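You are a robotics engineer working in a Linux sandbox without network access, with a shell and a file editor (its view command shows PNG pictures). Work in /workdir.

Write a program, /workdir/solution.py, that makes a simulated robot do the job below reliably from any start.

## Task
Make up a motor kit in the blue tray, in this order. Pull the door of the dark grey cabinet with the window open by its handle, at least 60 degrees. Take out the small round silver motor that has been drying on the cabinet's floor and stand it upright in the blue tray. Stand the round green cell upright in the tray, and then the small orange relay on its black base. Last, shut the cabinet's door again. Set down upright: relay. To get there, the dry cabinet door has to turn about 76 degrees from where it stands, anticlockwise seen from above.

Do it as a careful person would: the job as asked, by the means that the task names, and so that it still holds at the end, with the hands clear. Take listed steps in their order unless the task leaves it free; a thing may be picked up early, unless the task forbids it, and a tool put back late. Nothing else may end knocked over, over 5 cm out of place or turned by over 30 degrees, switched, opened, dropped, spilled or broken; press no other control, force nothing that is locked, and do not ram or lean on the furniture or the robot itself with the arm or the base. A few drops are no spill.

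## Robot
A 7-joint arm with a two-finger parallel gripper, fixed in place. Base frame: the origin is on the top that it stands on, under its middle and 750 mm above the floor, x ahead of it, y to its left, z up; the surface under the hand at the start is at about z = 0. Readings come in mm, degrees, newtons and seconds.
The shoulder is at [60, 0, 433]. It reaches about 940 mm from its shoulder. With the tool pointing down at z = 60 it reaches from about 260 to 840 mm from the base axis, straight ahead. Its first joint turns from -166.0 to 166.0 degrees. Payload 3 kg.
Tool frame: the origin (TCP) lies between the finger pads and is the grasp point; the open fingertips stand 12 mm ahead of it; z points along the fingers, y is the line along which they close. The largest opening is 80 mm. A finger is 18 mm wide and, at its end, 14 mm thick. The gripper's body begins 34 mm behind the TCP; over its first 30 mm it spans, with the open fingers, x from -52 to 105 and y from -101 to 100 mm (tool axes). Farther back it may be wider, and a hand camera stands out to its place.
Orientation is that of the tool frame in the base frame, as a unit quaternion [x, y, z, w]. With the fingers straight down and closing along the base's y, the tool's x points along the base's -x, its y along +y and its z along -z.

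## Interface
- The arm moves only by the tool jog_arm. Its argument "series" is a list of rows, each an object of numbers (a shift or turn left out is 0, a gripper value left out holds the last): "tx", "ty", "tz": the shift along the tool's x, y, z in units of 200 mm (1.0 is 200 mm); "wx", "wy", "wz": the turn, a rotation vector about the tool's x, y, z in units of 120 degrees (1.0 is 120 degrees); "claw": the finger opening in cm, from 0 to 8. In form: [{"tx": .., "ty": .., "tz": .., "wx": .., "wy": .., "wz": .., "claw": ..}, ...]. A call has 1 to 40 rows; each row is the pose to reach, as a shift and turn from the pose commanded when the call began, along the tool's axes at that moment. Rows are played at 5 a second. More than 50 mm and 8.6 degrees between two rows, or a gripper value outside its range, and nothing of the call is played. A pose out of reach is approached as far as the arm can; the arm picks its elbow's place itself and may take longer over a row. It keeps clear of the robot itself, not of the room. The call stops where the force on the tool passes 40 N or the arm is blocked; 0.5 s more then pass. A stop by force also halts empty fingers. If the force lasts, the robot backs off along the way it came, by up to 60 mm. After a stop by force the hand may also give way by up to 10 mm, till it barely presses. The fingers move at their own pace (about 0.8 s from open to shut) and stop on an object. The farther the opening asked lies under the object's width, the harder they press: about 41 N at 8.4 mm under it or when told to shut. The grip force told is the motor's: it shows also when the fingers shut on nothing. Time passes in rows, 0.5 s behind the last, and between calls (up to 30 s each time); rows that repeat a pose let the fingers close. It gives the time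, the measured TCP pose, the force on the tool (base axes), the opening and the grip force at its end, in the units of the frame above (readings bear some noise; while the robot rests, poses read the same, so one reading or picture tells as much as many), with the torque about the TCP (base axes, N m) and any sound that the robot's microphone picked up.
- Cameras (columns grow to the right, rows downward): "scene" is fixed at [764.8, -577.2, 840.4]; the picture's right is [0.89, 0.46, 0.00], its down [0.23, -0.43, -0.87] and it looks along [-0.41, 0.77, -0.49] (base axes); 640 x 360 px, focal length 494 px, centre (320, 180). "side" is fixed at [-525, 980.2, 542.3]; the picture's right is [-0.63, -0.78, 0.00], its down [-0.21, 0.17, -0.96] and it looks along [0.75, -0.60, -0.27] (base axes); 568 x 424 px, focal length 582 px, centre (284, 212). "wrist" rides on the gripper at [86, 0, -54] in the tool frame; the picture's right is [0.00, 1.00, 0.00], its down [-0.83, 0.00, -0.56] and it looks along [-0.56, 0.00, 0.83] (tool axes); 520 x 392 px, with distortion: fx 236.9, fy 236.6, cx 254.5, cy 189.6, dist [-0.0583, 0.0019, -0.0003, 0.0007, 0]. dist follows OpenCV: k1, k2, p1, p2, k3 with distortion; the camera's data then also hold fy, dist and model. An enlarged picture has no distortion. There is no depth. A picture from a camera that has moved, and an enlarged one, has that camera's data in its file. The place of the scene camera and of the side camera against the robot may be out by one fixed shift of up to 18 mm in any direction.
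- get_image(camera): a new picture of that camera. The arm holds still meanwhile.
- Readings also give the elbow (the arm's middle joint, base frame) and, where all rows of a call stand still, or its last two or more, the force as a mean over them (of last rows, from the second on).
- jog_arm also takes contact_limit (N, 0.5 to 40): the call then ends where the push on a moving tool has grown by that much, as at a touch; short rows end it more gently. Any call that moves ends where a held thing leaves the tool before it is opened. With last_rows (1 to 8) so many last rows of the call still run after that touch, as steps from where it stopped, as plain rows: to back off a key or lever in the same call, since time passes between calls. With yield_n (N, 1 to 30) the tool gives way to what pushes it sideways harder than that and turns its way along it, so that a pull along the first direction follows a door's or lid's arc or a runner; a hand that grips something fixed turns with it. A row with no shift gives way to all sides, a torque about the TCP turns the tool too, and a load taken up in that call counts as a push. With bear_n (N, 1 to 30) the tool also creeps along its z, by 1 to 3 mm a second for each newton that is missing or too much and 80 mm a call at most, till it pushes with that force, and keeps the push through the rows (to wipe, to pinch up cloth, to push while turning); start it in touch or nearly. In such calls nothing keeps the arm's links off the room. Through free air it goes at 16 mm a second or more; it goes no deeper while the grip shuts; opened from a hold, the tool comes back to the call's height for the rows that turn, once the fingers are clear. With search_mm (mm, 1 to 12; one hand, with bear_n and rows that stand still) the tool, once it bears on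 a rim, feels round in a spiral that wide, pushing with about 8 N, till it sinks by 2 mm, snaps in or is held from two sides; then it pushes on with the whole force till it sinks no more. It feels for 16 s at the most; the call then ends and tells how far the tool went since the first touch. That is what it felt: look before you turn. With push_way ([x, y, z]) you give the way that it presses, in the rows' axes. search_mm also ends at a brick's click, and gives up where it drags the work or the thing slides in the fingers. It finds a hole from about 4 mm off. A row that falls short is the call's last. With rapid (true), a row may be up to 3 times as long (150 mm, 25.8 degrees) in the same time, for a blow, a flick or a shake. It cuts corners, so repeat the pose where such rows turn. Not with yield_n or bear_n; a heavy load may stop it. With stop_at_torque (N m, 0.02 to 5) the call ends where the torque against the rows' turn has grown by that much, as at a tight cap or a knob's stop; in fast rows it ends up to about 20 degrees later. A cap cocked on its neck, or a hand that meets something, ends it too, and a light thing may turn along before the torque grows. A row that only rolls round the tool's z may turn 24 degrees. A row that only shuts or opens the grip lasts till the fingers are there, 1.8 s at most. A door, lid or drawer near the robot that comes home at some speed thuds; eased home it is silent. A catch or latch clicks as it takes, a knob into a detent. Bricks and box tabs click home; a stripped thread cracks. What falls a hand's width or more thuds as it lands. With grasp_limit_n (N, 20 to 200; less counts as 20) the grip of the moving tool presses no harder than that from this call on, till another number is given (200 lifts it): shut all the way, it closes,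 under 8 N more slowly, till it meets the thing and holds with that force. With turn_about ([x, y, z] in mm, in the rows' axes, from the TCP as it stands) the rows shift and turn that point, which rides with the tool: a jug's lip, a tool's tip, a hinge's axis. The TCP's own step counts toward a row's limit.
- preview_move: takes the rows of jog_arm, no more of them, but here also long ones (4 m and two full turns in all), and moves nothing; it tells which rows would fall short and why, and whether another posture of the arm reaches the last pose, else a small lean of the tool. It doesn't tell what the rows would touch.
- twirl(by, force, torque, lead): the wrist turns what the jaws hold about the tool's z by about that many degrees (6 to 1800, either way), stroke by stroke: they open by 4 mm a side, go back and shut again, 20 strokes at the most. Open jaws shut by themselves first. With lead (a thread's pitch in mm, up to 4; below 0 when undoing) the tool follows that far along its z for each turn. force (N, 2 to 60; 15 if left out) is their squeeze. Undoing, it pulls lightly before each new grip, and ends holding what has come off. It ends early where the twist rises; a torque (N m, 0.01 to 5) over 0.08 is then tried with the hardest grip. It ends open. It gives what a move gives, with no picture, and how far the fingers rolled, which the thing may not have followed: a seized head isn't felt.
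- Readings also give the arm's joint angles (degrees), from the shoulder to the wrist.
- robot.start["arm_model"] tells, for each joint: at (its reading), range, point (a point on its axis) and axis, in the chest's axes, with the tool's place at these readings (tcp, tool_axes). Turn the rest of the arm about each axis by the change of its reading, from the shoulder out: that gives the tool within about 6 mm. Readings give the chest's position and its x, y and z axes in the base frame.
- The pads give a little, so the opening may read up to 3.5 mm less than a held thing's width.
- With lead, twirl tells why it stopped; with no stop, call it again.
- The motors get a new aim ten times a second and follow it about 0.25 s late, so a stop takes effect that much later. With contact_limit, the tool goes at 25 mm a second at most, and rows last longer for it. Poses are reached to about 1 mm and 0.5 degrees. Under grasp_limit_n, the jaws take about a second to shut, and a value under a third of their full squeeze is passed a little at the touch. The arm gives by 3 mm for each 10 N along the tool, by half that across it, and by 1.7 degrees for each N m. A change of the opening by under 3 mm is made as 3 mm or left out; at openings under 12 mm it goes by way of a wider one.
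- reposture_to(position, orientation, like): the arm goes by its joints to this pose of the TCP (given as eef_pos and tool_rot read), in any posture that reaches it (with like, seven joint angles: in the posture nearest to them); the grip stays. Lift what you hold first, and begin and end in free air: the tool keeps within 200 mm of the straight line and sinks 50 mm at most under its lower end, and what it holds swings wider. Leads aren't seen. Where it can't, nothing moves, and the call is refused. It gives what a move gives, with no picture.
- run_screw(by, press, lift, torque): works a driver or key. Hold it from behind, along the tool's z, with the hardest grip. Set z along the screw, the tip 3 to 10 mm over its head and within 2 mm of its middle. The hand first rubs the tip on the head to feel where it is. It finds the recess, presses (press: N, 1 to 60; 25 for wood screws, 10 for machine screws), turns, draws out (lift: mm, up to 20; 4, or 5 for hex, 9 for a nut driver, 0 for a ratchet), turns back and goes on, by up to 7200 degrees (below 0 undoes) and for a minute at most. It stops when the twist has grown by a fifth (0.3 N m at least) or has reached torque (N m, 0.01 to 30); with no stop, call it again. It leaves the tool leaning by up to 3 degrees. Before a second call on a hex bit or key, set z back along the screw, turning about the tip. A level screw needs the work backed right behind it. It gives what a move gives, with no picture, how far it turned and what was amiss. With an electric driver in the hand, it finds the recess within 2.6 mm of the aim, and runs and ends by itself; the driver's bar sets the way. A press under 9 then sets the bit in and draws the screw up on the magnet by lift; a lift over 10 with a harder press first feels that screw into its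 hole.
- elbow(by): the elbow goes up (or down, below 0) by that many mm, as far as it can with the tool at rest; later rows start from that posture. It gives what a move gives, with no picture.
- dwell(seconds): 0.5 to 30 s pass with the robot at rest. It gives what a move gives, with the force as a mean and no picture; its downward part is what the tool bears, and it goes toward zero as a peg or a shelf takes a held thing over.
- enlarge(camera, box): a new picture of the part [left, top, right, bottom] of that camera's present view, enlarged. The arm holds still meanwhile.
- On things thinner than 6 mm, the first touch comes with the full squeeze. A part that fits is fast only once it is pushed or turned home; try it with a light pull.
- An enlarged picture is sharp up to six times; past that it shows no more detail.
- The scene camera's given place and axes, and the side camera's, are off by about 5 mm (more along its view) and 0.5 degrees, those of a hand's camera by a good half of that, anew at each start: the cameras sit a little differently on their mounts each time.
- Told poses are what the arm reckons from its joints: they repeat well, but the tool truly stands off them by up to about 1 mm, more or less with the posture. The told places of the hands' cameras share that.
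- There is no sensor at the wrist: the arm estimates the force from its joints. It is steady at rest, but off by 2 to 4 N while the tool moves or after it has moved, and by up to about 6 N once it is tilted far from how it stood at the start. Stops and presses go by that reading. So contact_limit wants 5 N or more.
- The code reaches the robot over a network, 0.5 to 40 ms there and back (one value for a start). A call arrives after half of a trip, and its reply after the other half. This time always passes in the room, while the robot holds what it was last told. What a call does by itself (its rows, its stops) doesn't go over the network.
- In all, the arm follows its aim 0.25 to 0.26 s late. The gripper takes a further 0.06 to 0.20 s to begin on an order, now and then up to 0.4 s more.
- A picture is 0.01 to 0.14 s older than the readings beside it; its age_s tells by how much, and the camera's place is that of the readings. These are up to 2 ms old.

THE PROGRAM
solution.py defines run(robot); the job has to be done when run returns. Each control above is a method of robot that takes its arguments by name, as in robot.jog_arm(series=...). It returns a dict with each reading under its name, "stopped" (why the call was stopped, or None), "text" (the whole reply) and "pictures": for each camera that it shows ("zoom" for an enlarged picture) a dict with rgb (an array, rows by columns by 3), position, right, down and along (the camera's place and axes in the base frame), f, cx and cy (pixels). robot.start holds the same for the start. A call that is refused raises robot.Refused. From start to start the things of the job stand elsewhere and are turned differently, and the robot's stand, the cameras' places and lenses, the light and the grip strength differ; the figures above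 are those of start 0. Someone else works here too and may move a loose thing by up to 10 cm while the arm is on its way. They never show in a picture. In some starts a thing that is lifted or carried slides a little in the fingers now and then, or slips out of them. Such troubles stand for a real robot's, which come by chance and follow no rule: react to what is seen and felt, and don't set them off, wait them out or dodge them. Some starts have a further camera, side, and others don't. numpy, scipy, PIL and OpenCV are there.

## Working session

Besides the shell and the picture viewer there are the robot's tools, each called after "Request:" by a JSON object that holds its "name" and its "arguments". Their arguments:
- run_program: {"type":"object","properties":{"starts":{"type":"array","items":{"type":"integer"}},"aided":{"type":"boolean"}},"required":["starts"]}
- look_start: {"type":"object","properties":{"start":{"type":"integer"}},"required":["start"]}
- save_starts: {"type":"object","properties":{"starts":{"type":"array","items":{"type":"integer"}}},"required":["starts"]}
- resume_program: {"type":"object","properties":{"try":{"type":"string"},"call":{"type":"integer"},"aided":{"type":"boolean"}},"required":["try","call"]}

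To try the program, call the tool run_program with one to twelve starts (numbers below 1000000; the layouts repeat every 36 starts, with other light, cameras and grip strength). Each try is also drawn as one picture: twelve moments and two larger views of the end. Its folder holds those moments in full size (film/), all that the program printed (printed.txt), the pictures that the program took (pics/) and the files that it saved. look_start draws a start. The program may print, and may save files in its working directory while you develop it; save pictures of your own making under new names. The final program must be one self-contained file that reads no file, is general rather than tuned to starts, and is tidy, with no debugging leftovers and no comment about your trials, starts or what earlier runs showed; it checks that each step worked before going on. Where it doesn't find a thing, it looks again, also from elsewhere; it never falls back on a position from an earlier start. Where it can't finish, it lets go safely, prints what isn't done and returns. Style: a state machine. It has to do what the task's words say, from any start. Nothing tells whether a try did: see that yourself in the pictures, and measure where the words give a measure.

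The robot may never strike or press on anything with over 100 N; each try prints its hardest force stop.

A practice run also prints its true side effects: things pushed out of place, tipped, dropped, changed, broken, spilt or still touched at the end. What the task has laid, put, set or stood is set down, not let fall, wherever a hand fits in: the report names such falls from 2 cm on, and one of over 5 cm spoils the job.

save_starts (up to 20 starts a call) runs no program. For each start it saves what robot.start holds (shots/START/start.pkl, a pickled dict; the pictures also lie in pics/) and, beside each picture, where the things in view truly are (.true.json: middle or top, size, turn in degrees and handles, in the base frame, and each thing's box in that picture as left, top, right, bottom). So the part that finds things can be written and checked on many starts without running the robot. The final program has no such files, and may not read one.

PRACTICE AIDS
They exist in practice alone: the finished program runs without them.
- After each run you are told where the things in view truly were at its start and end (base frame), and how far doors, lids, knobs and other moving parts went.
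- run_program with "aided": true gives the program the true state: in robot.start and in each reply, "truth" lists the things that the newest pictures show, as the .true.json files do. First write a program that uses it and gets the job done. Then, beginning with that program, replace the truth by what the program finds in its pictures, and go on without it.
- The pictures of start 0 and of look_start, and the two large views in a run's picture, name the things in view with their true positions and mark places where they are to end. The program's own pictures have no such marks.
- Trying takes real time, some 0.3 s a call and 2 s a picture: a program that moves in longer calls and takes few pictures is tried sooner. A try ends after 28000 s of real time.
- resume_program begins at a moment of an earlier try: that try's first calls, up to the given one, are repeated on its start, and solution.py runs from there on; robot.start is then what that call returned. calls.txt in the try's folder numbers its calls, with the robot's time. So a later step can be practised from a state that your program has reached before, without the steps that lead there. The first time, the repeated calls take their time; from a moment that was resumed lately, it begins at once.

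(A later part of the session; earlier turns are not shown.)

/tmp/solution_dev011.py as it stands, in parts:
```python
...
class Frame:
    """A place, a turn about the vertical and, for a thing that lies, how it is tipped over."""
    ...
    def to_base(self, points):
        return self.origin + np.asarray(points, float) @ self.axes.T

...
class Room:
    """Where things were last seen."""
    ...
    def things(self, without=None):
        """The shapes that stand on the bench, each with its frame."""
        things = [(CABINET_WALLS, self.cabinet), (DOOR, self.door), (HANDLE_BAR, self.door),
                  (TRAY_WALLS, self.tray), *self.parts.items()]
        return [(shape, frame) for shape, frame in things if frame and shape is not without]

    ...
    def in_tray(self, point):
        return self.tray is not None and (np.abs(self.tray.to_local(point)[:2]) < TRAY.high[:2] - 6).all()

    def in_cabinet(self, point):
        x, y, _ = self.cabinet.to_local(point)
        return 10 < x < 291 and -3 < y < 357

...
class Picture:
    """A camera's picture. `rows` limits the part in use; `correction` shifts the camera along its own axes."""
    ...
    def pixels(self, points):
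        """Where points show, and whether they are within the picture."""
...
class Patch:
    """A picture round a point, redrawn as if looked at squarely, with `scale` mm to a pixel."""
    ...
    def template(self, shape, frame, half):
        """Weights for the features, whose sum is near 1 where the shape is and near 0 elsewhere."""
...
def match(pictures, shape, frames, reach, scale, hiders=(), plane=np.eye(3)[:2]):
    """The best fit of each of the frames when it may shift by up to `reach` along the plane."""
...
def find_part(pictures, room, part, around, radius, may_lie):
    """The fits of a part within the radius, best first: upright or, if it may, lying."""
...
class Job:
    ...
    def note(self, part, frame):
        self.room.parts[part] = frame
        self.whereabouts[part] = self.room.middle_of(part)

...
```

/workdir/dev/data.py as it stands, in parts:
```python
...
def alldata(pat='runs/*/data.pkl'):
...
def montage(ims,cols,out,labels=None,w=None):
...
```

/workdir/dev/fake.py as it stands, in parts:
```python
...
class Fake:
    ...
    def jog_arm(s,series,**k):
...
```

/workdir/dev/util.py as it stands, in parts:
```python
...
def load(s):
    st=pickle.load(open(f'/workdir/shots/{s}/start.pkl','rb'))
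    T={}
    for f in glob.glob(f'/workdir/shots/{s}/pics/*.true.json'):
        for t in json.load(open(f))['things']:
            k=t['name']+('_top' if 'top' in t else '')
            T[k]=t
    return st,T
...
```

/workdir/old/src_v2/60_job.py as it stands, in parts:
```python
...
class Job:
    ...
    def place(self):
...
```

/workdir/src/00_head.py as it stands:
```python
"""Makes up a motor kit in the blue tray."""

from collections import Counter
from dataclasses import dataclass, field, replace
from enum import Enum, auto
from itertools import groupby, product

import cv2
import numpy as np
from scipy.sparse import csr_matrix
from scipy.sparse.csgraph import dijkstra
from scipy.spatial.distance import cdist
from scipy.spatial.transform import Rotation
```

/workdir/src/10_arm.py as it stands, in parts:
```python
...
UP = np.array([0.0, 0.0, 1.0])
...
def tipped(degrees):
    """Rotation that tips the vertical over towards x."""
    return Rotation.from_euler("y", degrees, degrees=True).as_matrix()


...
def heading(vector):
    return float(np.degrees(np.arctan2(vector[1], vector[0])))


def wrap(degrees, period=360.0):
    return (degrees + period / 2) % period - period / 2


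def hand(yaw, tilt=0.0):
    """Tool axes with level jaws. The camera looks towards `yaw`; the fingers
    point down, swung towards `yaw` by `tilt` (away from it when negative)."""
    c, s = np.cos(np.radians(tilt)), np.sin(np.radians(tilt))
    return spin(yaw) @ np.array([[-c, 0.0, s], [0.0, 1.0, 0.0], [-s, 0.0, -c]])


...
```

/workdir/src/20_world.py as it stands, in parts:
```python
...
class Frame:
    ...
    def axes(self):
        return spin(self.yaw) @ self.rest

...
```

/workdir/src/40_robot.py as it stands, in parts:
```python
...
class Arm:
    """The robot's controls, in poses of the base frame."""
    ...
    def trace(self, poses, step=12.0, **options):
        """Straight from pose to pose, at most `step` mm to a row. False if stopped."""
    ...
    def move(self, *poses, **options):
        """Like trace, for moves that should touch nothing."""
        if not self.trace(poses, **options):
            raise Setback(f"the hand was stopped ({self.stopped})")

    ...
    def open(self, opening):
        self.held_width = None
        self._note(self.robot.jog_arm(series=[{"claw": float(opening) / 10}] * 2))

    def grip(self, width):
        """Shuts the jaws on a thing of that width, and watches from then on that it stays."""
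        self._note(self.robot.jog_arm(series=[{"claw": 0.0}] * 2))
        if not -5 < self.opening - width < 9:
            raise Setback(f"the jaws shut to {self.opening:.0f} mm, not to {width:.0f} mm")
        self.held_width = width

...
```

Request:
{"name": "resume_program", "arguments": {"try": "011_start38", "call": 64, "aided": true}}

```text
start 38: the program ran to its end; ended at 179 s after 4 calls; force stops 0; side effects: tab cell is still touched; picture: runs/012_start38/film.png
truly, at the start (base frame, mm): dry cabinet door middle [504.0, 445.0, 250.0], turned to 0.0 degrees (shut 0.0, open 92.0); damp motor middle [502.0, 502.0, 125.0], turned -135.0 degrees; blue board tray top [341.0, 468.0, 3.0], turned -56.0 degrees; cell with a tab middle [241.0, 268.0, 25.0], turned -18.0 degrees; open relay middle [472.0, 362.0, 13.0], turned -159.0 degrees; hot air wand middle [619.0, -18.0, 225.0], turned -135.0 degrees; hot air wand lead middle [587.0, -73.0, 119.0]; hot air station heat knob middle [569.0, 34.0, 60.0], turned to 0.0 degrees (shut 0.0, open 120.0); hot air station middle [654.0, -10.0, 100.0], turned -135.0 degrees; soldering iron middle [802.0, 164.0, 223.0], turned -135.0 degrees; power supply power switch middle [439.0, -103.0, 40.0], turned to -7.0 degrees (shut -7.0, open 7.0); hot air station power switch middle [629.0, 88.0, 40.0], turned to -7.0 degrees (shut -7.0, open 7.0); test jig clamp lid middle [306.0, -23.0, 55.0], turned to -0.0 degrees (shut 0.0, open 100.0); power supply voltage knob middle [388.0, -147.0, 52.0], turned to 0.0 degrees (shut 0.0, open 180.0); washed board middle [488.0, 120.0, 1.0], turned -135.0 degrees; power supply middle [456.0, -209.0, 65.0], turned -135.0 degrees
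truly, at the end (base frame, mm): dry cabinet door middle [476.0, 223.0, 250.0], turned to 76.0 degrees (shut 0.0, open 92.0); damp motor middle [302.0, 468.0, 28.0], turned -176.0 degrees; blue board tray top [341.0, 468.0, 3.0], turned -56.0 degrees; cell with a tab middle [340.0, 483.0, 44.0], turned 3.0 degrees; open relay middle [472.0, 362.0, 13.0], turned -159.0 degrees; blue board tray middle [341.0, 468.0, 15.0], turned -56.0 degrees; dry cabinet power switch middle [409.0, 543.0, 45.0], turned to -7.0 degrees (shut -7.0, open 7.0); amplifier board middle [495.0, 269.0, 7.0], turned -135.0 degrees; salvage board middle [417.0, 191.0, 7.0], turned -135.0 degrees; dry cabinet middle [612.0, 548.0, 200.0], turned -45.0 degrees; sleeved cell pack middle [573.0, 205.0, 10.0], turned -135.0 degrees; power resistor middle [342.0, 117.0, 5.0], turned -139.0 degrees; circuit board middle [583.0, 619.0, 285.0], turned -45.0 degrees; washed board middle [488.0, 120.0, 1.0], turned -135.0 degrees
truly, parts that move: dry cabinet door turns from 0 (shut) to 92 (open) degrees: 0 at the start, 0 to 76 on the way, 76 at the end; hot air station heat knob turns from 0 (shut) to 120 (open) degrees: 0 at the start, 0 to 0 on the way, 0 at the end; power supply power switch turns from -7 (shut) to 7 (open) degrees: -7 at the start, -7 to -7 on the way, -7 at the end; hot air station power switch turns from -7 (shut) to 7 (open) degrees: -7 at the start, -7 to -7 on the way, -7 at the end; test jig clamp lid turns from 0 (shut) to 100 (open) degrees: -0 at the start, -0 to -0 on the way, -0 at the end; power supply voltage knob turns from 0 (shut) to 180 (open) degrees: 0 at the start, 0 to 0 on the way, 0 at the end; dry cabinet power switch turns from -7 (shut) to 7 (open) degrees: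 -7 at the start, -7 to -7 on the way, -7 at the end; soldering station heat knob turns from 0 (shut) to 120 (open) degrees: 0 at the start, 0 to 0 on the way, 0 at the end
['arm_model', 'chest axes', 'chest position', 'contact_force', 'eef_pos', 'elbow', 'ft_torque', 'grasp_force', 'joint angles', "joints allow a turn about the tool's z of", 'opening', 'pictures', 'stopped', 'stopped in row 5', 'text', 'time', 'tool_rot', 'truth']
start 168.2 [343.0, 468.8, 47.7] [0.4, -0.5, -0.2] w 24.7 39.1 stopped in row 5: the force on the tool changed by as much as was asked; the commanded pose now lies on the row's line, as far along as the tool got [([342.0, 468.0, 28.0], 0, 3.0)]
open40 174.0 [342.2, 468.8, 47.7] [0.9, 0.0, 0.3] w 25.0 0.1 None [([341.0, 468.0, 28.0], 0, 3.0)]
time: 174.0
eef_pos: [342.2, 468.8, 47.7]
tool_rot: [-0.027, 1.0, 0.001, 0.001]
contact_force: [0.9, 0.0, 0.3]
mean force: [0.81, -0.17, 0.29]
ft_torque: [0.15, 0.11, 0.14]
opening: 25.0
grasp_force: 0.1
joint angles: [75.0, 45.4, -12.3, 119.5, 29.5, 17.8, 34.8]
elbow: [150.0, 266.9, 597.9]
joints allow a turn about the tool's z of: [100.0, -310.0]
chest position: [0.0, -0.1, 433.2]
chest axes: [[1.0, 0.0, 0.0], [0.0, 1.0, 0.0], [0.0, 0.0, 1.0]]
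open40 174.9 [342.2, 468.8, 47.7] [0.7, 0.1, 0.3] w 25.0 0.2 None [([341.0, 468.0, 28.0], 0, 3.0)]
open55 177.6 [342.2, 468.8, 47.7] [0.9, -0.2, 0.2] w 54.9 0.2 None [([340.0, 483.0, 28.0], 1, 3.0)]
up 179.1 [341.6, 468.5, 63.6] [-0.3, -0.1, -1.3] w 54.9 0.0 None [([340.0, 483.0, 44.0], 1, 3.0)]
```

```bash
cd /workdir && cat > solution.py <<'E'
import numpy as np
def run(robot):
    def show(tag,r):
        c=[t for t in r.get('truth',[]) if t['name'].startswith('cell')]
        print(tag,r['time'],r['eef_pos'],r['contact_force'],'w',r['opening'],r['grasp_force'],(r.get('stopped') or '')[:30],[(t['centre'],t['tilt'],t['yaw']) for t in c])
    r=robot.jog_arm(series=[{'claw':4.0}]*2); show('open40',r)
    for k in range(4):
        r=robot.jog_arm(series=[{'tz':0.0075*k} for k in (1,2,3,3)],contact_limit=25); show('down',r)
        if r['stopped'] or r['opening']>30: break
    r=robot.jog_arm(series=[{'claw':4.0}]*2); show('open40',r)
    r=robot.jog_arm(series=[{'tz':-0.02*k} for k in (1,2,3,4,4)]); show('up',r)
E
```

```text
(no output)
```

Request:
{"name": "resume_program", "arguments": {"try": "011_start38", "call": 64, "aided": true}}

```text
start 38: the program ran to its end; ended at 180 s after 6 calls; force stops 0; side effects: tab cell is still touched; picture: runs/013_start38/film.png
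truly, at the start (base frame, mm): dry cabinet door middle [504.0, 445.0, 250.0], turned to 0.0 degrees (shut 0.0, open 92.0); damp motor middle [502.0, 502.0, 125.0], turned -135.0 degrees; blue board tray top [341.0, 468.0, 3.0], turned -56.0 degrees; cell with a tab middle [241.0, 268.0, 25.0], turned -18.0 degrees; open relay middle [472.0, 362.0, 13.0], turned -159.0 degrees; hot air wand middle [619.0, -18.0, 225.0], turned -135.0 degrees; hot air wand lead middle [587.0, -73.0, 119.0]; hot air station heat knob middle [569.0, 34.0, 60.0], turned to 0.0 degrees (shut 0.0, open 120.0); hot air station middle [654.0, -10.0, 100.0], turned -135.0 degrees; soldering iron middle [802.0, 164.0, 223.0], turned -135.0 degrees; power supply power switch middle [439.0, -103.0, 40.0], turned to -7.0 degrees (shut -7.0, open 7.0); hot air station power switch middle [629.0, 88.0, 40.0], turned to -7.0 degrees (shut -7.0, open 7.0); test jig clamp lid middle [306.0, -23.0, 55.0], turned to -0.0 degrees (shut 0.0, open 100.0); power supply voltage knob middle [388.0, -147.0, 52.0], turned to 0.0 degrees (shut 0.0, open 180.0); washed board middle [488.0, 120.0, 1.0], turned -135.0 degrees; power supply middle [456.0, -209.0, 65.0], turned -135.0 degrees
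truly, at the end (base frame, mm): dry cabinet door middle [476.0, 223.0, 250.0], turned to 76.0 degrees (shut 0.0, open 92.0); damp motor middle [303.0, 469.0, 28.0], turned -176.0 degrees; cell with a tab middle [340.0, 475.0, 30.0], turned 3.0 degrees; open relay middle [472.0, 362.0, 13.0], turned -159.0 degrees; blue board tray middle [341.0, 469.0, 15.0], turned -56.0 degrees; dry cabinet power switch middle [409.0, 543.0, 45.0], turned to -7.0 degrees (shut -7.0, open 7.0); amplifier board middle [495.0, 269.0, 7.0], turned -135.0 degrees; salvage board middle [417.0, 191.0, 7.0], turned -135.0 degrees; dry cabinet middle [612.0, 548.0, 200.0], turned -45.0 degrees; sleeved cell pack middle [573.0, 205.0, 10.0], turned -135.0 degrees; power resistor middle [342.0, 117.0, 5.0], turned -139.0 degrees; circuit board middle [583.0, 619.0, 285.0], turned -45.0 degrees; washed board middle [488.0, 120.0, 1.0], turned -135.0 degrees
truly, parts that move: dry cabinet door turns from 0 (shut) to 92 (open) degrees: 0 at the start, 0 to 76 on the way, 76 at the end; hot air station heat knob turns from 0 (shut) to 120 (open) degrees: 0 at the start, 0 to 0 on the way, 0 at the end; power supply power switch turns from -7 (shut) to 7 (open) degrees: -7 at the start, -7 to -7 on the way, -7 at the end; hot air station power switch turns from -7 (shut) to 7 (open) degrees: -7 at the start, -7 to -7 on the way, -7 at the end; test jig clamp lid turns from 0 (shut) to 100 (open) degrees: -0 at the start, -0 to -0 on the way, -0 at the end; power supply voltage knob turns from 0 (shut) to 180 (open) degrees: 0 at the start, 0 to 0 on the way, 0 at the end; dry cabinet power switch turns from -7 (shut) to 7 (open) degrees: -7 at the start, -7 to -7 on the way, -7 at the end
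open40 174.0 [342.2, 468.8, 47.7] [0.9, 0.0, 0.3] w 25.0 0.1  [([341.0, 468.0, 28.0], 0, 3.0)]
down 175.3 [342.4, 469.5, 47.5] [-0.5, -3.6, 9.9] w 25.0 0.2  [([341.0, 469.0, 28.0], 0, 3.0)]
down 176.6 [342.6, 469.9, 47.5] [-1.1, -5.8, 21.2] w 25.0 0.1  [([342.0, 469.0, 28.0], 0, 3.0)]
down 177.9 [342.6, 473.4, 46.1] [-2.4, -1.6, 24.1] w 39.8 0.2  [([342.0, 475.0, 30.0], 12, 3.0)]
open40 178.9 [342.7, 473.5, 46.0] [-2.0, -0.9, 23.5] w 39.9 0.5  [([342.0, 475.0, 30.0], 12, 3.0)]
up 180.4 [341.6, 468.8, 49.6] [0.4, -0.9, -1.8] w 39.6 0.0  [([340.0, 475.0, 30.0], 0, 3.0)]
```

```bash
cd /workdir && cat src/00_head.py src/10_arm.py src/20_world.py src/30_plan.py src/35_moves.py src/40_robot.py > solution.py && cat >> solution.py <<'E'
def run(robot):
    a=Arm(robot); last=[robot.start]; note=a._note
    def n2(r): last[0]=r; note(r)
    a._note=n2
    def cell(): return [t for t in last[0]['truth'] if t['name'].startswith('cell')][0]
    p=a.place.copy(); y0=heading(-a.axes[:,0])
    for lean in (10,-10,0):
        for off in (0,3,7,11):
            c=cell(); yaw=y0+wrap(c['yaw']+off-y0,22.5)
            a.move((p,hand(yaw,lean)))
            a.grip(26); a.held_width=None; w=a.opening
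            a.move((p+6*UP,a.axes),(p,a.axes),step=3); w2=a.opening
            a.open(42); print(lean,off,'yaw %.1f'%yaw,c['yaw'],'->',cell()['yaw'],cell()['centre'],w,w2,a.opening)
            if a.opening<35: return
E
```

```text
(no output)
```

Request:
{"name": "resume_program", "arguments": {"try": "011_start38", "call": 57, "aided": true}}

```text
start 38: the program ran to its end; ended at 212 s after 48 calls; force stops 0; side effects: none; picture: runs/014_start38/film.png
truly, at the start (base frame, mm): dry cabinet door middle [504.0, 445.0, 250.0], turned to 0.0 degrees (shut 0.0, open 92.0); damp motor middle [502.0, 502.0, 125.0], turned -135.0 degrees; blue board tray top [341.0, 468.0, 3.0], turned -56.0 degrees; cell with a tab middle [241.0, 268.0, 25.0], turned -18.0 degrees; open relay middle [472.0, 362.0, 13.0], turned -159.0 degrees; hot air wand middle [619.0, -18.0, 225.0], turned -135.0 degrees; hot air wand lead middle [587.0, -73.0, 119.0]; hot air station heat knob middle [569.0, 34.0, 60.0], turned to 0.0 degrees (shut 0.0, open 120.0); hot air station middle [654.0, -10.0, 100.0], turned -135.0 degrees; soldering iron middle [802.0, 164.0, 223.0], turned -135.0 degrees; power supply power switch middle [439.0, -103.0, 40.0], turned to -7.0 degrees (shut -7.0, open 7.0); hot air station power switch middle [629.0, 88.0, 40.0], turned to -7.0 degrees (shut -7.0, open 7.0); test jig clamp lid middle [306.0, -23.0, 55.0], turned to -0.0 degrees (shut 0.0, open 100.0); power supply voltage knob middle [388.0, -147.0, 52.0], turned to 0.0 degrees (shut 0.0, open 180.0); washed board middle [488.0, 120.0, 1.0], turned -135.0 degrees; power supply middle [456.0, -209.0, 65.0], turned -135.0 degrees
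truly, at the end (base frame, mm): dry cabinet door middle [476.0, 223.0, 250.0], turned to 76.0 degrees (shut 0.0, open 92.0); damp motor middle [302.0, 468.0, 28.0], turned -176.0 degrees; blue board tray top [341.0, 468.0, 3.0], turned -56.0 degrees; cell with a tab middle [242.0, 268.0, 25.0], turned -16.0 degrees; open relay middle [472.0, 362.0, 13.0], turned -159.0 degrees; power resistor middle [342.0, 117.0, 5.0], turned -139.0 degrees; salvage board middle [417.0, 191.0, 7.0], turned -135.0 degrees; blue board tray middle [341.0, 468.0, 15.0], turned -56.0 degrees; amplifier board middle [495.0, 269.0, 7.0], turned -135.0 degrees; washed board middle [488.0, 120.0, 1.0], turned -135.0 degrees; test jig clamp lid middle [306.0, -23.0, 55.0], turned to -0.0 degrees (shut 0.0, open 100.0); test jig middle [311.0, -28.0, 20.0], turned -135.0 degrees; dry cabinet power switch middle [409.0, 543.0, 45.0], turned to -7.0 degrees (shut -7.0, open 7.0); lamp module middle [156.0, -57.0, 4.0], turned -135.0 degrees; hot air station heat knob middle [569.0, 34.0, 60.0], turned to 0.0 degrees (shut 0.0, open 120.0); power supply power switch middle [439.0, -103.0, 40.0], turned to -7.0 degrees (shut -7.0, open 7.0)
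truly, parts that move: dry cabinet door turns from 0 (shut) to 92 (open) degrees: 0 at the start, 0 to 76 on the way, 76 at the end; hot air station heat knob turns from 0 (shut) to 120 (open) degrees: 0 at the start, 0 to 0 on the way, 0 at the end; power supply power switch turns from -7 (shut) to 7 (open) degrees: -7 at the start, -7 to -7 on the way, -7 at the end; hot air station power switch turns from -7 (shut) to 7 (open) degrees: -7 at the start, -7 to -7 on the way, -7 at the end; test jig clamp lid turns from 0 (shut) to 100 (open) degrees: -0 at the start, -0 to -0 on the way, -0 at the end; power supply voltage knob turns from 0 (shut) to 180 (open) degrees: 0 at the start, 0 to 0 on the way, 0 at the end; dry cabinet power switch turns from -7 (shut) to 7 (open) degrees: -7 at the start, -7 to -7 on the way, -7 at the end; soldering station heat knob turns from 0 (shut) to 120 (open) degrees: 0 at the start, 0 to 0 on the way, 0 at the end
10 0 yaw -18.0 -18.0 -> -18.0 [242.0, 269.0, 25.0] 25.1 25.1 42.1
10 3 yaw -15.0 -18.0 -> -17.0 [242.0, 269.0, 25.0] 25.4 25.4 42.2
10 7 yaw -10.0 -17.0 -> -17.0 [242.0, 268.0, 25.0] 25.7 25.7 41.7
10 11 yaw -28.5 -17.0 -> -18.0 [242.0, 268.0, 25.0] 25.9 25.9 41.9
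-10 0 yaw -18.0 -18.0 -> -18.0 [242.0, 268.0, 25.0] 25.1 25.1 42.1
-10 3 yaw -15.0 -18.0 -> -16.0 [241.0, 269.0, 25.0] 25.4 25.4 42.2
-10 7 yaw -9.0 -16.0 -> -16.0 [241.0, 269.0, 25.0] 25.7 25.7 41.7
-10 11 yaw -27.5 -16.0 -> -17.0 [241.0, 269.0, 25.0] 25.9 25.9 41.9
0 0 yaw -17.0 -17.0 -> -17.0 [242.0, 269.0, 25.0] 25.1 25.1 42.1
0 3 yaw -14.0 -17.0 -> -17.0 [242.0, 268.0, 25.0] 25.4 25.4 42.4
0 7 yaw -10.0 -17.0 -> -16.0 [242.0, 269.0, 25.0] 25.7 25.7 41.7
0 11 yaw -27.5 -16.0 -> -16.0 [242.0, 268.0, 25.0] 25.9 25.9 41.9
```

```bash
cd /workdir && cat src/00_head.py src/10_arm.py src/20_world.py src/30_plan.py src/35_moves.py src/40_robot.py > solution.py && cat >> solution.py <<'E'
def run(robot):
    a=Arm(robot); last=[robot.start]; note=a._note
    def n2(r):
        last[0]=r; note(r); c=[t for t in r['truth'] if t['name'].startswith(('cell','blue')) and 'tilt' in t]
        print(r['time'],r['eef_pos'],r['contact_force'],r['ft_torque'],r['opening'],(r['stopped'] or '')[:20],[(t['centre'],t['tilt']) for t in c])
    a._note=n2
    p,R=a.pose
    a.open(40)
    for ang in (6,-6,10,-10):
        a.trace([(p-2*UP,R@tipped(ang))],contact_limit=25)
    a.trace([(p,R)]); a.open(44); a.trace([(p+20*UP,R)])
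E
```

```text
(no output)
```

Request:
{"name": "resume_program", "arguments": {"try": "011_start38", "call": 64, "aided": true}}

```text
start 38: the program ran to its end; ended at 183 s after 8 calls; force stops 0; side effects: tab cell is still touched; picture: runs/015_start38/film.png
truly, at the start (base frame, mm): dry cabinet door middle [504.0, 445.0, 250.0], turned to 0.0 degrees (shut 0.0, open 92.0); damp motor middle [502.0, 502.0, 125.0], turned -135.0 degrees; blue board tray top [341.0, 468.0, 3.0], turned -56.0 degrees; cell with a tab middle [241.0, 268.0, 25.0], turned -18.0 degrees; open relay middle [472.0, 362.0, 13.0], turned -159.0 degrees; hot air wand middle [619.0, -18.0, 225.0], turned -135.0 degrees; hot air wand lead middle [587.0, -73.0, 119.0]; hot air station heat knob middle [569.0, 34.0, 60.0], turned to 0.0 degrees (shut 0.0, open 120.0); hot air station middle [654.0, -10.0, 100.0], turned -135.0 degrees; soldering iron middle [802.0, 164.0, 223.0], turned -135.0 degrees; power supply power switch middle [439.0, -103.0, 40.0], turned to -7.0 degrees (shut -7.0, open 7.0); hot air station power switch middle [629.0, 88.0, 40.0], turned to -7.0 degrees (shut -7.0, open 7.0); test jig clamp lid middle [306.0, -23.0, 55.0], turned to -0.0 degrees (shut 0.0, open 100.0); power supply voltage knob middle [388.0, -147.0, 52.0], turned to 0.0 degrees (shut 0.0, open 180.0); washed board middle [488.0, 120.0, 1.0], turned -135.0 degrees; power supply middle [456.0, -209.0, 65.0], turned -135.0 degrees
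truly, at the end (base frame, mm): dry cabinet door middle [476.0, 223.0, 250.0], turned to 76.0 degrees (shut 0.0, open 92.0); damp motor middle [307.0, 468.0, 28.0], turned -176.0 degrees; blue board tray top [345.0, 468.0, 3.0], turned -56.0 degrees; cell with a tab middle [339.0, 474.0, 38.0], turned 4.0 degrees; open relay middle [472.0, 362.0, 13.0], turned -159.0 degrees; blue board tray middle [345.0, 468.0, 15.0], turned -56.0 degrees; dry cabinet power switch middle [409.0, 543.0, 45.0], turned to -7.0 degrees (shut -7.0, open 7.0); amplifier board middle [495.0, 269.0, 7.0], turned -135.0 degrees; salvage board middle [417.0, 191.0, 7.0], turned -135.0 degrees; dry cabinet middle [612.0, 548.0, 200.0], turned -45.0 degrees; sleeved cell pack middle [573.0, 205.0, 10.0], turned -135.0 degrees; power resistor middle [342.0, 117.0, 5.0], turned -139.0 degrees; circuit board middle [583.0, 619.0, 285.0], turned -45.0 degrees; washed board middle [488.0, 120.0, 1.0], turned -135.0 degrees
truly, parts that move: dry cabinet door turns from 0 (shut) to 92 (open) degrees: 0 at the start, 0 to 76 on the way, 76 at the end; hot air station heat knob turns from 0 (shut) to 120 (open) degrees: 0 at the start, 0 to 0 on the way, 0 at the end; power supply power switch turns from -7 (shut) to 7 (open) degrees: -7 at the start, -7 to -7 on the way, -7 at the end; hot air station power switch turns from -7 (shut) to 7 (open) degrees: -7 at the start, -7 to -7 on the way, -7 at the end; test jig clamp lid turns from 0 (shut) to 100 (open) degrees: -0 at the start, -0 to -0 on the way, -0 at the end; power supply voltage knob turns from 0 (shut) to 180 (open) degrees: 0 at the start, 0 to 0 on the way, 0 at the end; dry cabinet power switch turns from -7 (shut) to 7 (open) degrees: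 -7 at the start, -7 to -7 on the way, -7 at the end
174.0 [342.2, 468.8, 47.7] [0.9, 0.0, 0.3] [0.15, 0.11, 0.14] 25.0  [([341.0, 468.0, 28.0], 0), ([341.0, 468.0, 15.0], 0)]
175.1 [344.0, 469.4, 48.5] [1.6, 0.2, 6.8] [0.04, -0.1, 0.22] 25.0  [([341.0, 469.0, 29.0], 5), ([340.0, 468.0, 15.0], 0)]
176.4 [340.7, 469.9, 48.8] [-3.7, -3.5, 14.9] [0.24, 0.27, -0.02] 25.0  [([341.0, 469.0, 29.0], 5), ([343.0, 469.0, 15.0], 0)]
177.8 [346.3, 470.3, 47.6] [0.5, 0.4, 16.7] [0.27, -0.02, 0.12] 39.8  [([342.0, 474.0, 30.0], 11), ([341.0, 469.0, 15.0], 0)]
179.3 [339.6, 470.1, 47.7] [-6.0, 3.1, 20.9] [0.33, 0.14, 0.19] 40.0  [([341.0, 474.0, 30.0], 12), ([345.0, 468.0, 15.0], 0)]
180.4 [345.7, 467.4, 47.3] [1.4, -0.3, 17.5] [0.4, 0.34, 0.09] 39.6  [([345.0, 472.0, 29.0], 4), ([345.0, 468.0, 15.0], 0)]
182.1 [346.2, 467.6, 47.5] [-0.9, -0.8, -0.7] [0.21, -0.09, 0.08] 43.7  [([345.0, 476.0, 28.0], 1), ([345.0, 468.0, 15.0], 0)]
183.2 [340.5, 465.2, 57.4] [-0.4, 1.0, -0.2] [0.1, -0.12, 0.02] 43.7  [([339.0, 474.0, 38.0], 1), ([345.0, 468.0, 15.0], 0)]
```

```bash
cd /workdir
python - <<'E'
import glob,re,numpy as np
for f in sorted(glob.glob('runs/01[01]*/log.txt')):
    tcp=None; out=[]; cur=None; st=''
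    for l in open(f):
        if l.startswith('STATE'): st=l.split()[1:]
        m=re.match(r'(\d+) (jog_|repo) ([\d.]+) \[([^\]]*)\].* w ([\d.]+) ([\d.]+)',l)
        if m:
            tcp=np.array(m.group(4).split(),float); w,g=float(m.group(5)),float(m.group(6))
            if not (g>20 and w>12) and cur:
                d=np.array([c[0] for c in cur])
                if np.ptp(d)>3: out.append((cur[-1][3],[ '%.0f/%s/%.1f'%c[:3] for c in cur]))
                cur=None
        m=re.match(r'\s+truth (damp motor|cell with a tab|open relay) \[([^\]]*)\] yaw \S+ tilt (\d+)',l)
        if m and tcp is not None and g>20 and w>12 and len(st)>1 and st[1] in m.group(1):
            c=np.array(m.group(2).split(','),float); cur=(cur or [])+[(tcp[2]-c[2],m.group(3),w,' '.join(st[1:5]))]
    if out: print(f[5:16],out)
E
```

```text
011_start38 [('cell (1, 31, 0,', ['6/0/25.2', '6/0/25.1', '20/0/24.8', '20/0/24.7', '20/0/24.7', '20/0/24.7'])]
011_start59 [('motor (1, 29, 30,', ['4/0/26.9', '13/0/26.1', '13/0/26.1', '12/0/26.1', '13/0/26.1', '13/0/26.1'])]
```

```bash
cd /workdir && cp /tmp/solution_dev011.py solution.py && rm -rf old/src_v4 && cp -r src old/src_v4 && grep -n "PIC\|find_part" runs/011_start21/log.txt | sed -n 8,24p | cut -c1-150; cat > /tmp/p.py <<'E'
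exec(open('/workdir/dev/v.py').read())
ims=[];lab=[]
for run,idx,name in (('011_start21',(6,7,8,9),'damp motor'),('011_start45',(6,7),'damp motor'),('011_start64',(12,13,14,15),'cell with a tab')):
    D=alldata(f'runs/{run}/data.pkl')
    for i in idx:
        x=D[i]; P=Picture(x['pic'],250,x['corr']); c=np.array(x['truth'][name]['centre'],float)
        p=Patch(P,c,120,0.45,[],[]); ims.append(p.rgb[:,:,::-1].astype(np.uint8)); lab.append(f'{run[-2:]}/{i} d{p.distance:.0f}')
montage(ims,5,'/workdir/dev/a.png',lab)
E
python /tmp/p.py
```

```text
49:   find_part motor 0.49 [709.5   1.1 100. ] 0.0; 0.12 [ 690.7 -201.6  100. ] 0.0; 0.11 [845.4  88.2 100. ] 0.0
53:38 PIC 5
66:44 PIC 6
67:   find_part motor 0.32 [ 562.2 -115.1   13.4] 285.5 LYING; 0.29 [583.1 -78.1  13.4] 261.0 LYING; 0.29 [ 620.3 -116.5   13.4] 192.0 LYING
70:47 PIC 7
71:   find_part motor 0.30 [ 562.4 -114.9   13.4] 285.5 LYING; 0.29 [ 532.5 -139.6   13.4] 18.5 LYING; 0.29 [563.3 -76.9  13.4] 285.0 LYING
73:49 PIC 8
74:   find_part motor 0.25 [541.4 -90.9  13.4] 317.0 LYING; 0.23 [ 554.6 -118.4   13.4] 296.0 LYING; 0.23 [ 621.7 -119.6   13.4] 186.5 LYING
76:51 PIC 9
77:   find_part motor 0.18 [ 562.5 -114.8   13.4] 285.5 LYING; 0.16 [ 539.  -144.1   13.4] 10.5 LYING; 0.16 [596.7 -91.1  13.4] 253.5 LYING
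80:54 PIC 10
81:   find_part motor 0.38 [555.8  56.9  16.4] 266.5 LYING; 0.23 [540.4 -33.1  16.4] 75.0 LYING; 0.22 [553.5  22.   13.4] 85.5 LYING
84:57 PIC 11
85:   find_part motor 0.35 [556.1  57.1  16.4] 266.5 LYING; 0.25 [553.7  20.1  16.4] 85.5 LYING; 0.20 [540.3 -33.5  16.4] 74.5 LYING
88:60 PIC 12
89:   find_part motor 0.31 [  40.1 -156.5   13.4] 181.5 LYING; 0.29 [351.5  89.3   0. ] 0.0; 0.26 [   9.6 -161.4    0. ] 0.0
97:68 PIC 13
```

View /workdir/dev/a.png

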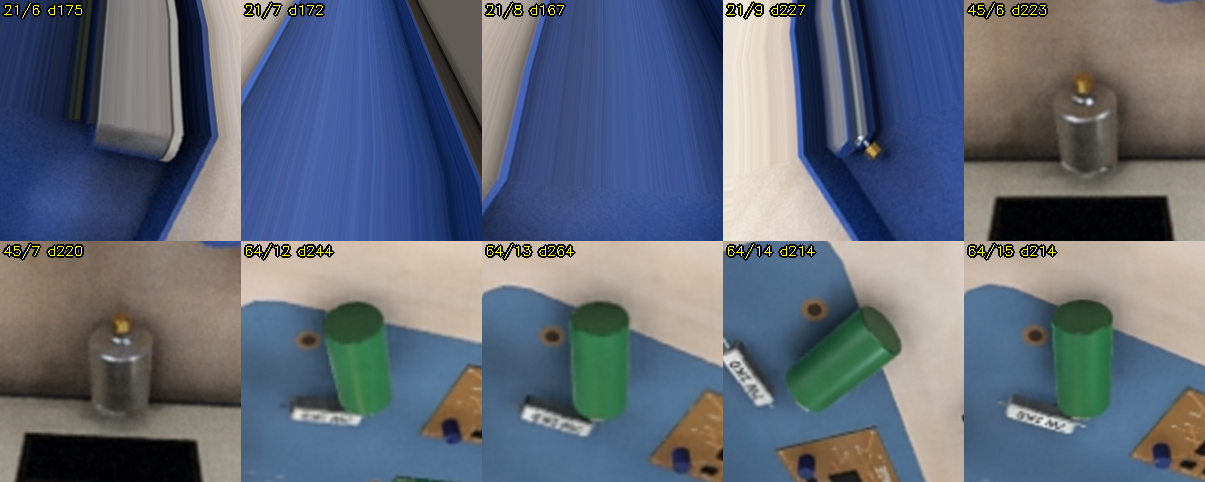

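```bash
cd /workdir && cat > /tmp/p.py <<'E'
exec(open('/workdir/dev/v.py').read())
ims=[];lab=[]
D=alldata('runs/011_start21/data.pkl')
for x in D:
    if x['i']<6 or 'damp motor' not in x['seen']: continue
    P=Picture(x['pic'],250,x['corr']); c=np.array(x['truth']['damp motor']['centre'],float)
    if not P.pixels(c)[1] or x['i']<10: continue
    p=Patch(P,c,100,0.5,[],[]); ims.append(p.rgb[:,:,::-1].astype(np.uint8)); lab.append(f"{x['i']} d{p.distance:.0f}")
print(lab)
montage(ims[:12],6,'/workdir/dev/a.png',lab)
E
python /tmp/p.py
```

```text
['10 d209', '11 d220', '12 d481', '15 d287', '16 d384', '19 d400', '31 d698', '40 d208', '41 d220', '42 d481', '44 d287', '45 d380', '46 d220', '57 d303', '59 d698', '64 d302', '67 d454', '68 d209', '69 d220', '70 d481', '74 d287', '75 d383', '76 d220', '78 d376', '83 d117', '84 d211', '87 d128', '88 d212', '89 d131', '90 d224', '91 d132', '92 d212', '95 d129', '96 d212', '97 d133', '98 d212', '101 d273', '103 d601', '104 d212']
```

View /workdir/dev/a.png

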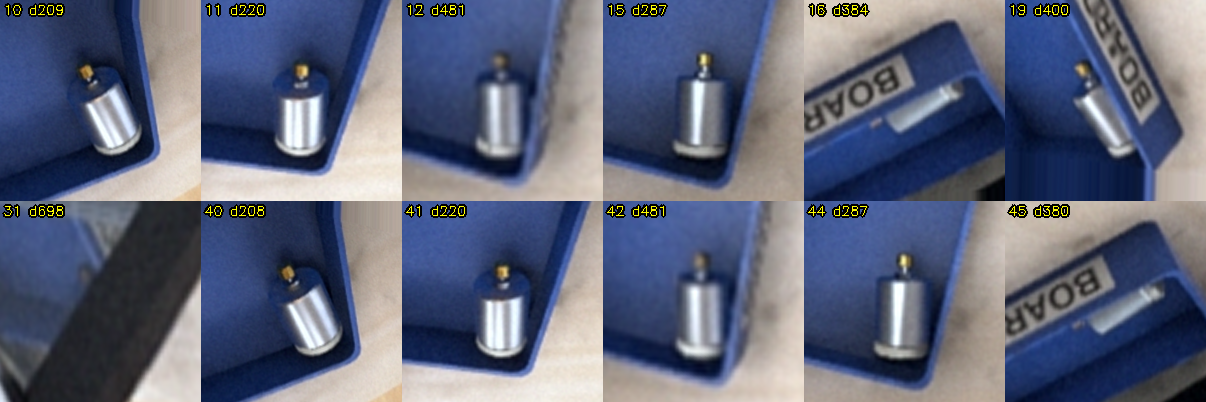

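```bash
cd /workdir && cat > dev/comp.py <<'E'
exec(open('/workdir/dev/v.py').read())
import pickle
def comps(P,room,part,frame):
    scale=0.7; centre=frame.to_base(part.middle); half=int(np.linalg.norm(part.size)/2/scale*1.05)+4
    colours=sorted({s.colour for s in part.solids}-{None})
    p=Patch(P,centre,half+3,scale,colours,room.things(without=part)+[(STAND_PLATE,BASE)])
    r=(p.features[3:-3,3:-3]*p.template(part,frame,half)).sum((0,1)); return r[:2].sum(),r[2:].sum()
def roomof(x):
    r=x['room']; R=Room(Frame(*r['cab']),r['door'],r['tray'] and Frame(*r['tray']))
    return R
out=[]
for run in sys.argv[1:]:
    D=alldata(f'runs/{run}/data.pkl')
    for x in D[:60]:
        if x['room']['cab'] is None or x['room']['tray'] is None or not x['tag'].startswith(('locate','check','pick')): continue
        if 'damp motor' not in x['truth']: continue
        P=Picture(x['pic'],250,x['corr']); R=roomof(x); t=x['truth']['damp motor']; c=np.array(t['centre'],float)
        d=P.axes@[0,-0.25,1]; target=P.eye+d*(-P.eye[2]/min(d[2],-0.3))
        if R.in_cabinet(c) and P.pixels(c)[1]: target=c
        for s in find_part([P],R,MOTOR,target,170,True)[:3]:
            m=s.frame.to_base(MOTOR.middle); true=np.linalg.norm(m-c)<7 and s.frame.upright==(t['tilt']<10)
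            e,k=comps(P,R,MOTOR,s.frame)
            out.append((run,x['i'],true,s.frame.upright,'cab' if R.in_cabinet(m) else 'tray' if R.in_tray(m) else 'bench',s.score,e,k,np.linalg.norm(m-P.eye),np.linalg.norm(m-c)))
pickle.dump(out,open('/tmp/comp_%s.pkl'%sys.argv[1],'wb'))
E
export OMP_NUM_THREADS=1; time (python dev/comp.py 011_start21 011_start36 011_start51 & python dev/comp.py 011_start45 011_start64 011_start38 011_start52 011_start59 011_start63; wait)
python - <<'E'
import pickle,glob
O=sum((pickle.load(open(f,'rb')) for f in glob.glob('/tmp/comp_*.pkl')),[])
from collections import defaultdict
G=defaultdict(list)
for o in O:
    if o[2] or o[5]>0.29: G[o[2:5]].append(o)
for k,v in sorted(G.items()):
    v.sort(key=lambda o:o[5] if k[0] else -o[5]); print(k,len(v),' '.join('%.2f=%.2f+%.2f@%d'%o[5:9] for o in v[:12]))
print('false by colour',' '.join('%.2f+%.2f%s/%d'%(o[6],o[7],o[4][0],o[9]) for o in sorted([o for o in O if not o[2]],key=lambda o:-o[6]*o[7])[:14]))
E
```

```text
(np.False_, np.False_, 'bench') 302 0.47=0.14+0.29@347 0.45=0.12+0.29@237 0.44=0.20+0.24@223 0.43=0.14+0.30@368 0.42=0.19+0.22@229 0.41=0.07+0.28@386 0.41=0.16+0.25@272 0.41=0.19+0.21@303 0.40=0.11+0.29@305 0.40=0.01+0.15@179 0.40=0.15+0.24@219 0.40=0.07+0.33@263
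(np.False_, np.False_, 'cab') 33 0.41=0.08+0.26@218 0.40=0.06+0.28@217 0.39=0.19+0.19@259 0.38=0.05+0.28@222 0.38=0.05+0.26@218 0.38=0.06+0.26@208 0.38=0.08+0.00@217 0.37=0.07+0.29@275 0.36=0.05+0.31@257 0.35=0.05+0.30@249 0.34=0.03+0.17@215 0.34=0.11+0.24@240
(np.False_, np.False_, 'tray') 10 0.48=0.13+0.32@313 0.39=0.15+0.24@237 0.38=0.08+0.28@312 0.37=0.18+0.19@232 0.37=0.11+0.26@224 0.37=0.11+0.25@239 0.36=0.12+0.23@235 0.36=0.18+0.17@233 0.35=0.10+0.24@242 0.33=0.12+0.21@235
(np.False_, np.True_, 'bench') 39 0.36=0.08+0.28@247 0.36=0.36+-0.00@213 0.35=0.35+-0.00@256 0.35=0.12+0.22@238 0.35=0.04+0.30@137 0.34=0.34+-0.00@207 0.34=0.12+0.22@238 0.34=0.04+0.30@132 0.34=0.07+0.26@246 0.34=0.11+0.23@237 0.34=0.05+0.29@132 0.34=0.09+0.24@221
(np.False_, np.True_, 'tray') 4 0.34=0.34+-0.00@203 0.34=0.33+-0.00@203 0.33=0.33+-0.00@204 0.31=0.31+-0.00@263
(np.True_, np.False_, 'bench') 20 0.31=0.11+0.20@300 0.36=0.22+0.13@330 0.37=0.17+0.20@300 0.38=0.25+0.13@330 0.38=0.13+0.24@220 0.39=0.22+0.16@341 0.40=0.20+0.20@219 0.42=0.20+0.22@218 0.43=0.24+0.18@220 0.43=0.26+0.19@220 0.45=0.21+0.24@220 0.46=0.25+0.22@220
(np.True_, np.False_, 'tray') 9 0.23=0.23+-0.00@482 0.24=0.24+-0.00@481 0.29=0.29+0.01@288 0.31=0.27+0.05@221 0.31=0.28+0.04@221 0.31=0.30+0.01@287 0.33=0.30+0.04@221 0.38=0.30+0.08@209 0.38=0.29+0.09@210
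(np.True_, np.True_, 'cab') 19 0.46=0.27+0.20@203 0.47=0.23+0.24@217 0.49=0.29+0.19@199 0.49=0.30+0.20@198 0.50=0.29+0.23@154 0.50=0.30+0.21@196 0.51=0.29+0.24@152 0.51=0.26+0.27@158 0.51=0.31+0.21@202 0.51=0.24+0.27@150 0.51=0.23+0.29@150 0.52=0.31+0.23@198
(np.True_, np.True_, 'tray') 34 0.38=0.37+-0.00@300 0.38=0.38+-0.00@300 0.38=0.38+-0.00@221 0.39=0.39+0.00@300 0.40=0.39+0.00@221 0.40=0.40+0.00@221 0.40=0.37+0.03@265 0.42=0.29+0.13@225 0.42=0.35+0.06@321 0.42=0.42+-0.00@221 0.45=0.32+0.13@225 0.46=0.37+0.08@296
false by colour 0.20+0.24b/589 0.13+0.32t/17 0.19+0.22b/587 0.19+0.21b/178 0.14+0.30b/187 0.14+0.29b/565 0.16+0.25b/185 0.15+0.24b/8 0.19+0.19c/107 0.15+0.24t/34 0.15+0.24b/203 0.16+0.22b/203 0.14+0.24b/185 0.12+0.29b/285
real	3m40.711s
user	6m9.733s
sys	0m0.305s
```

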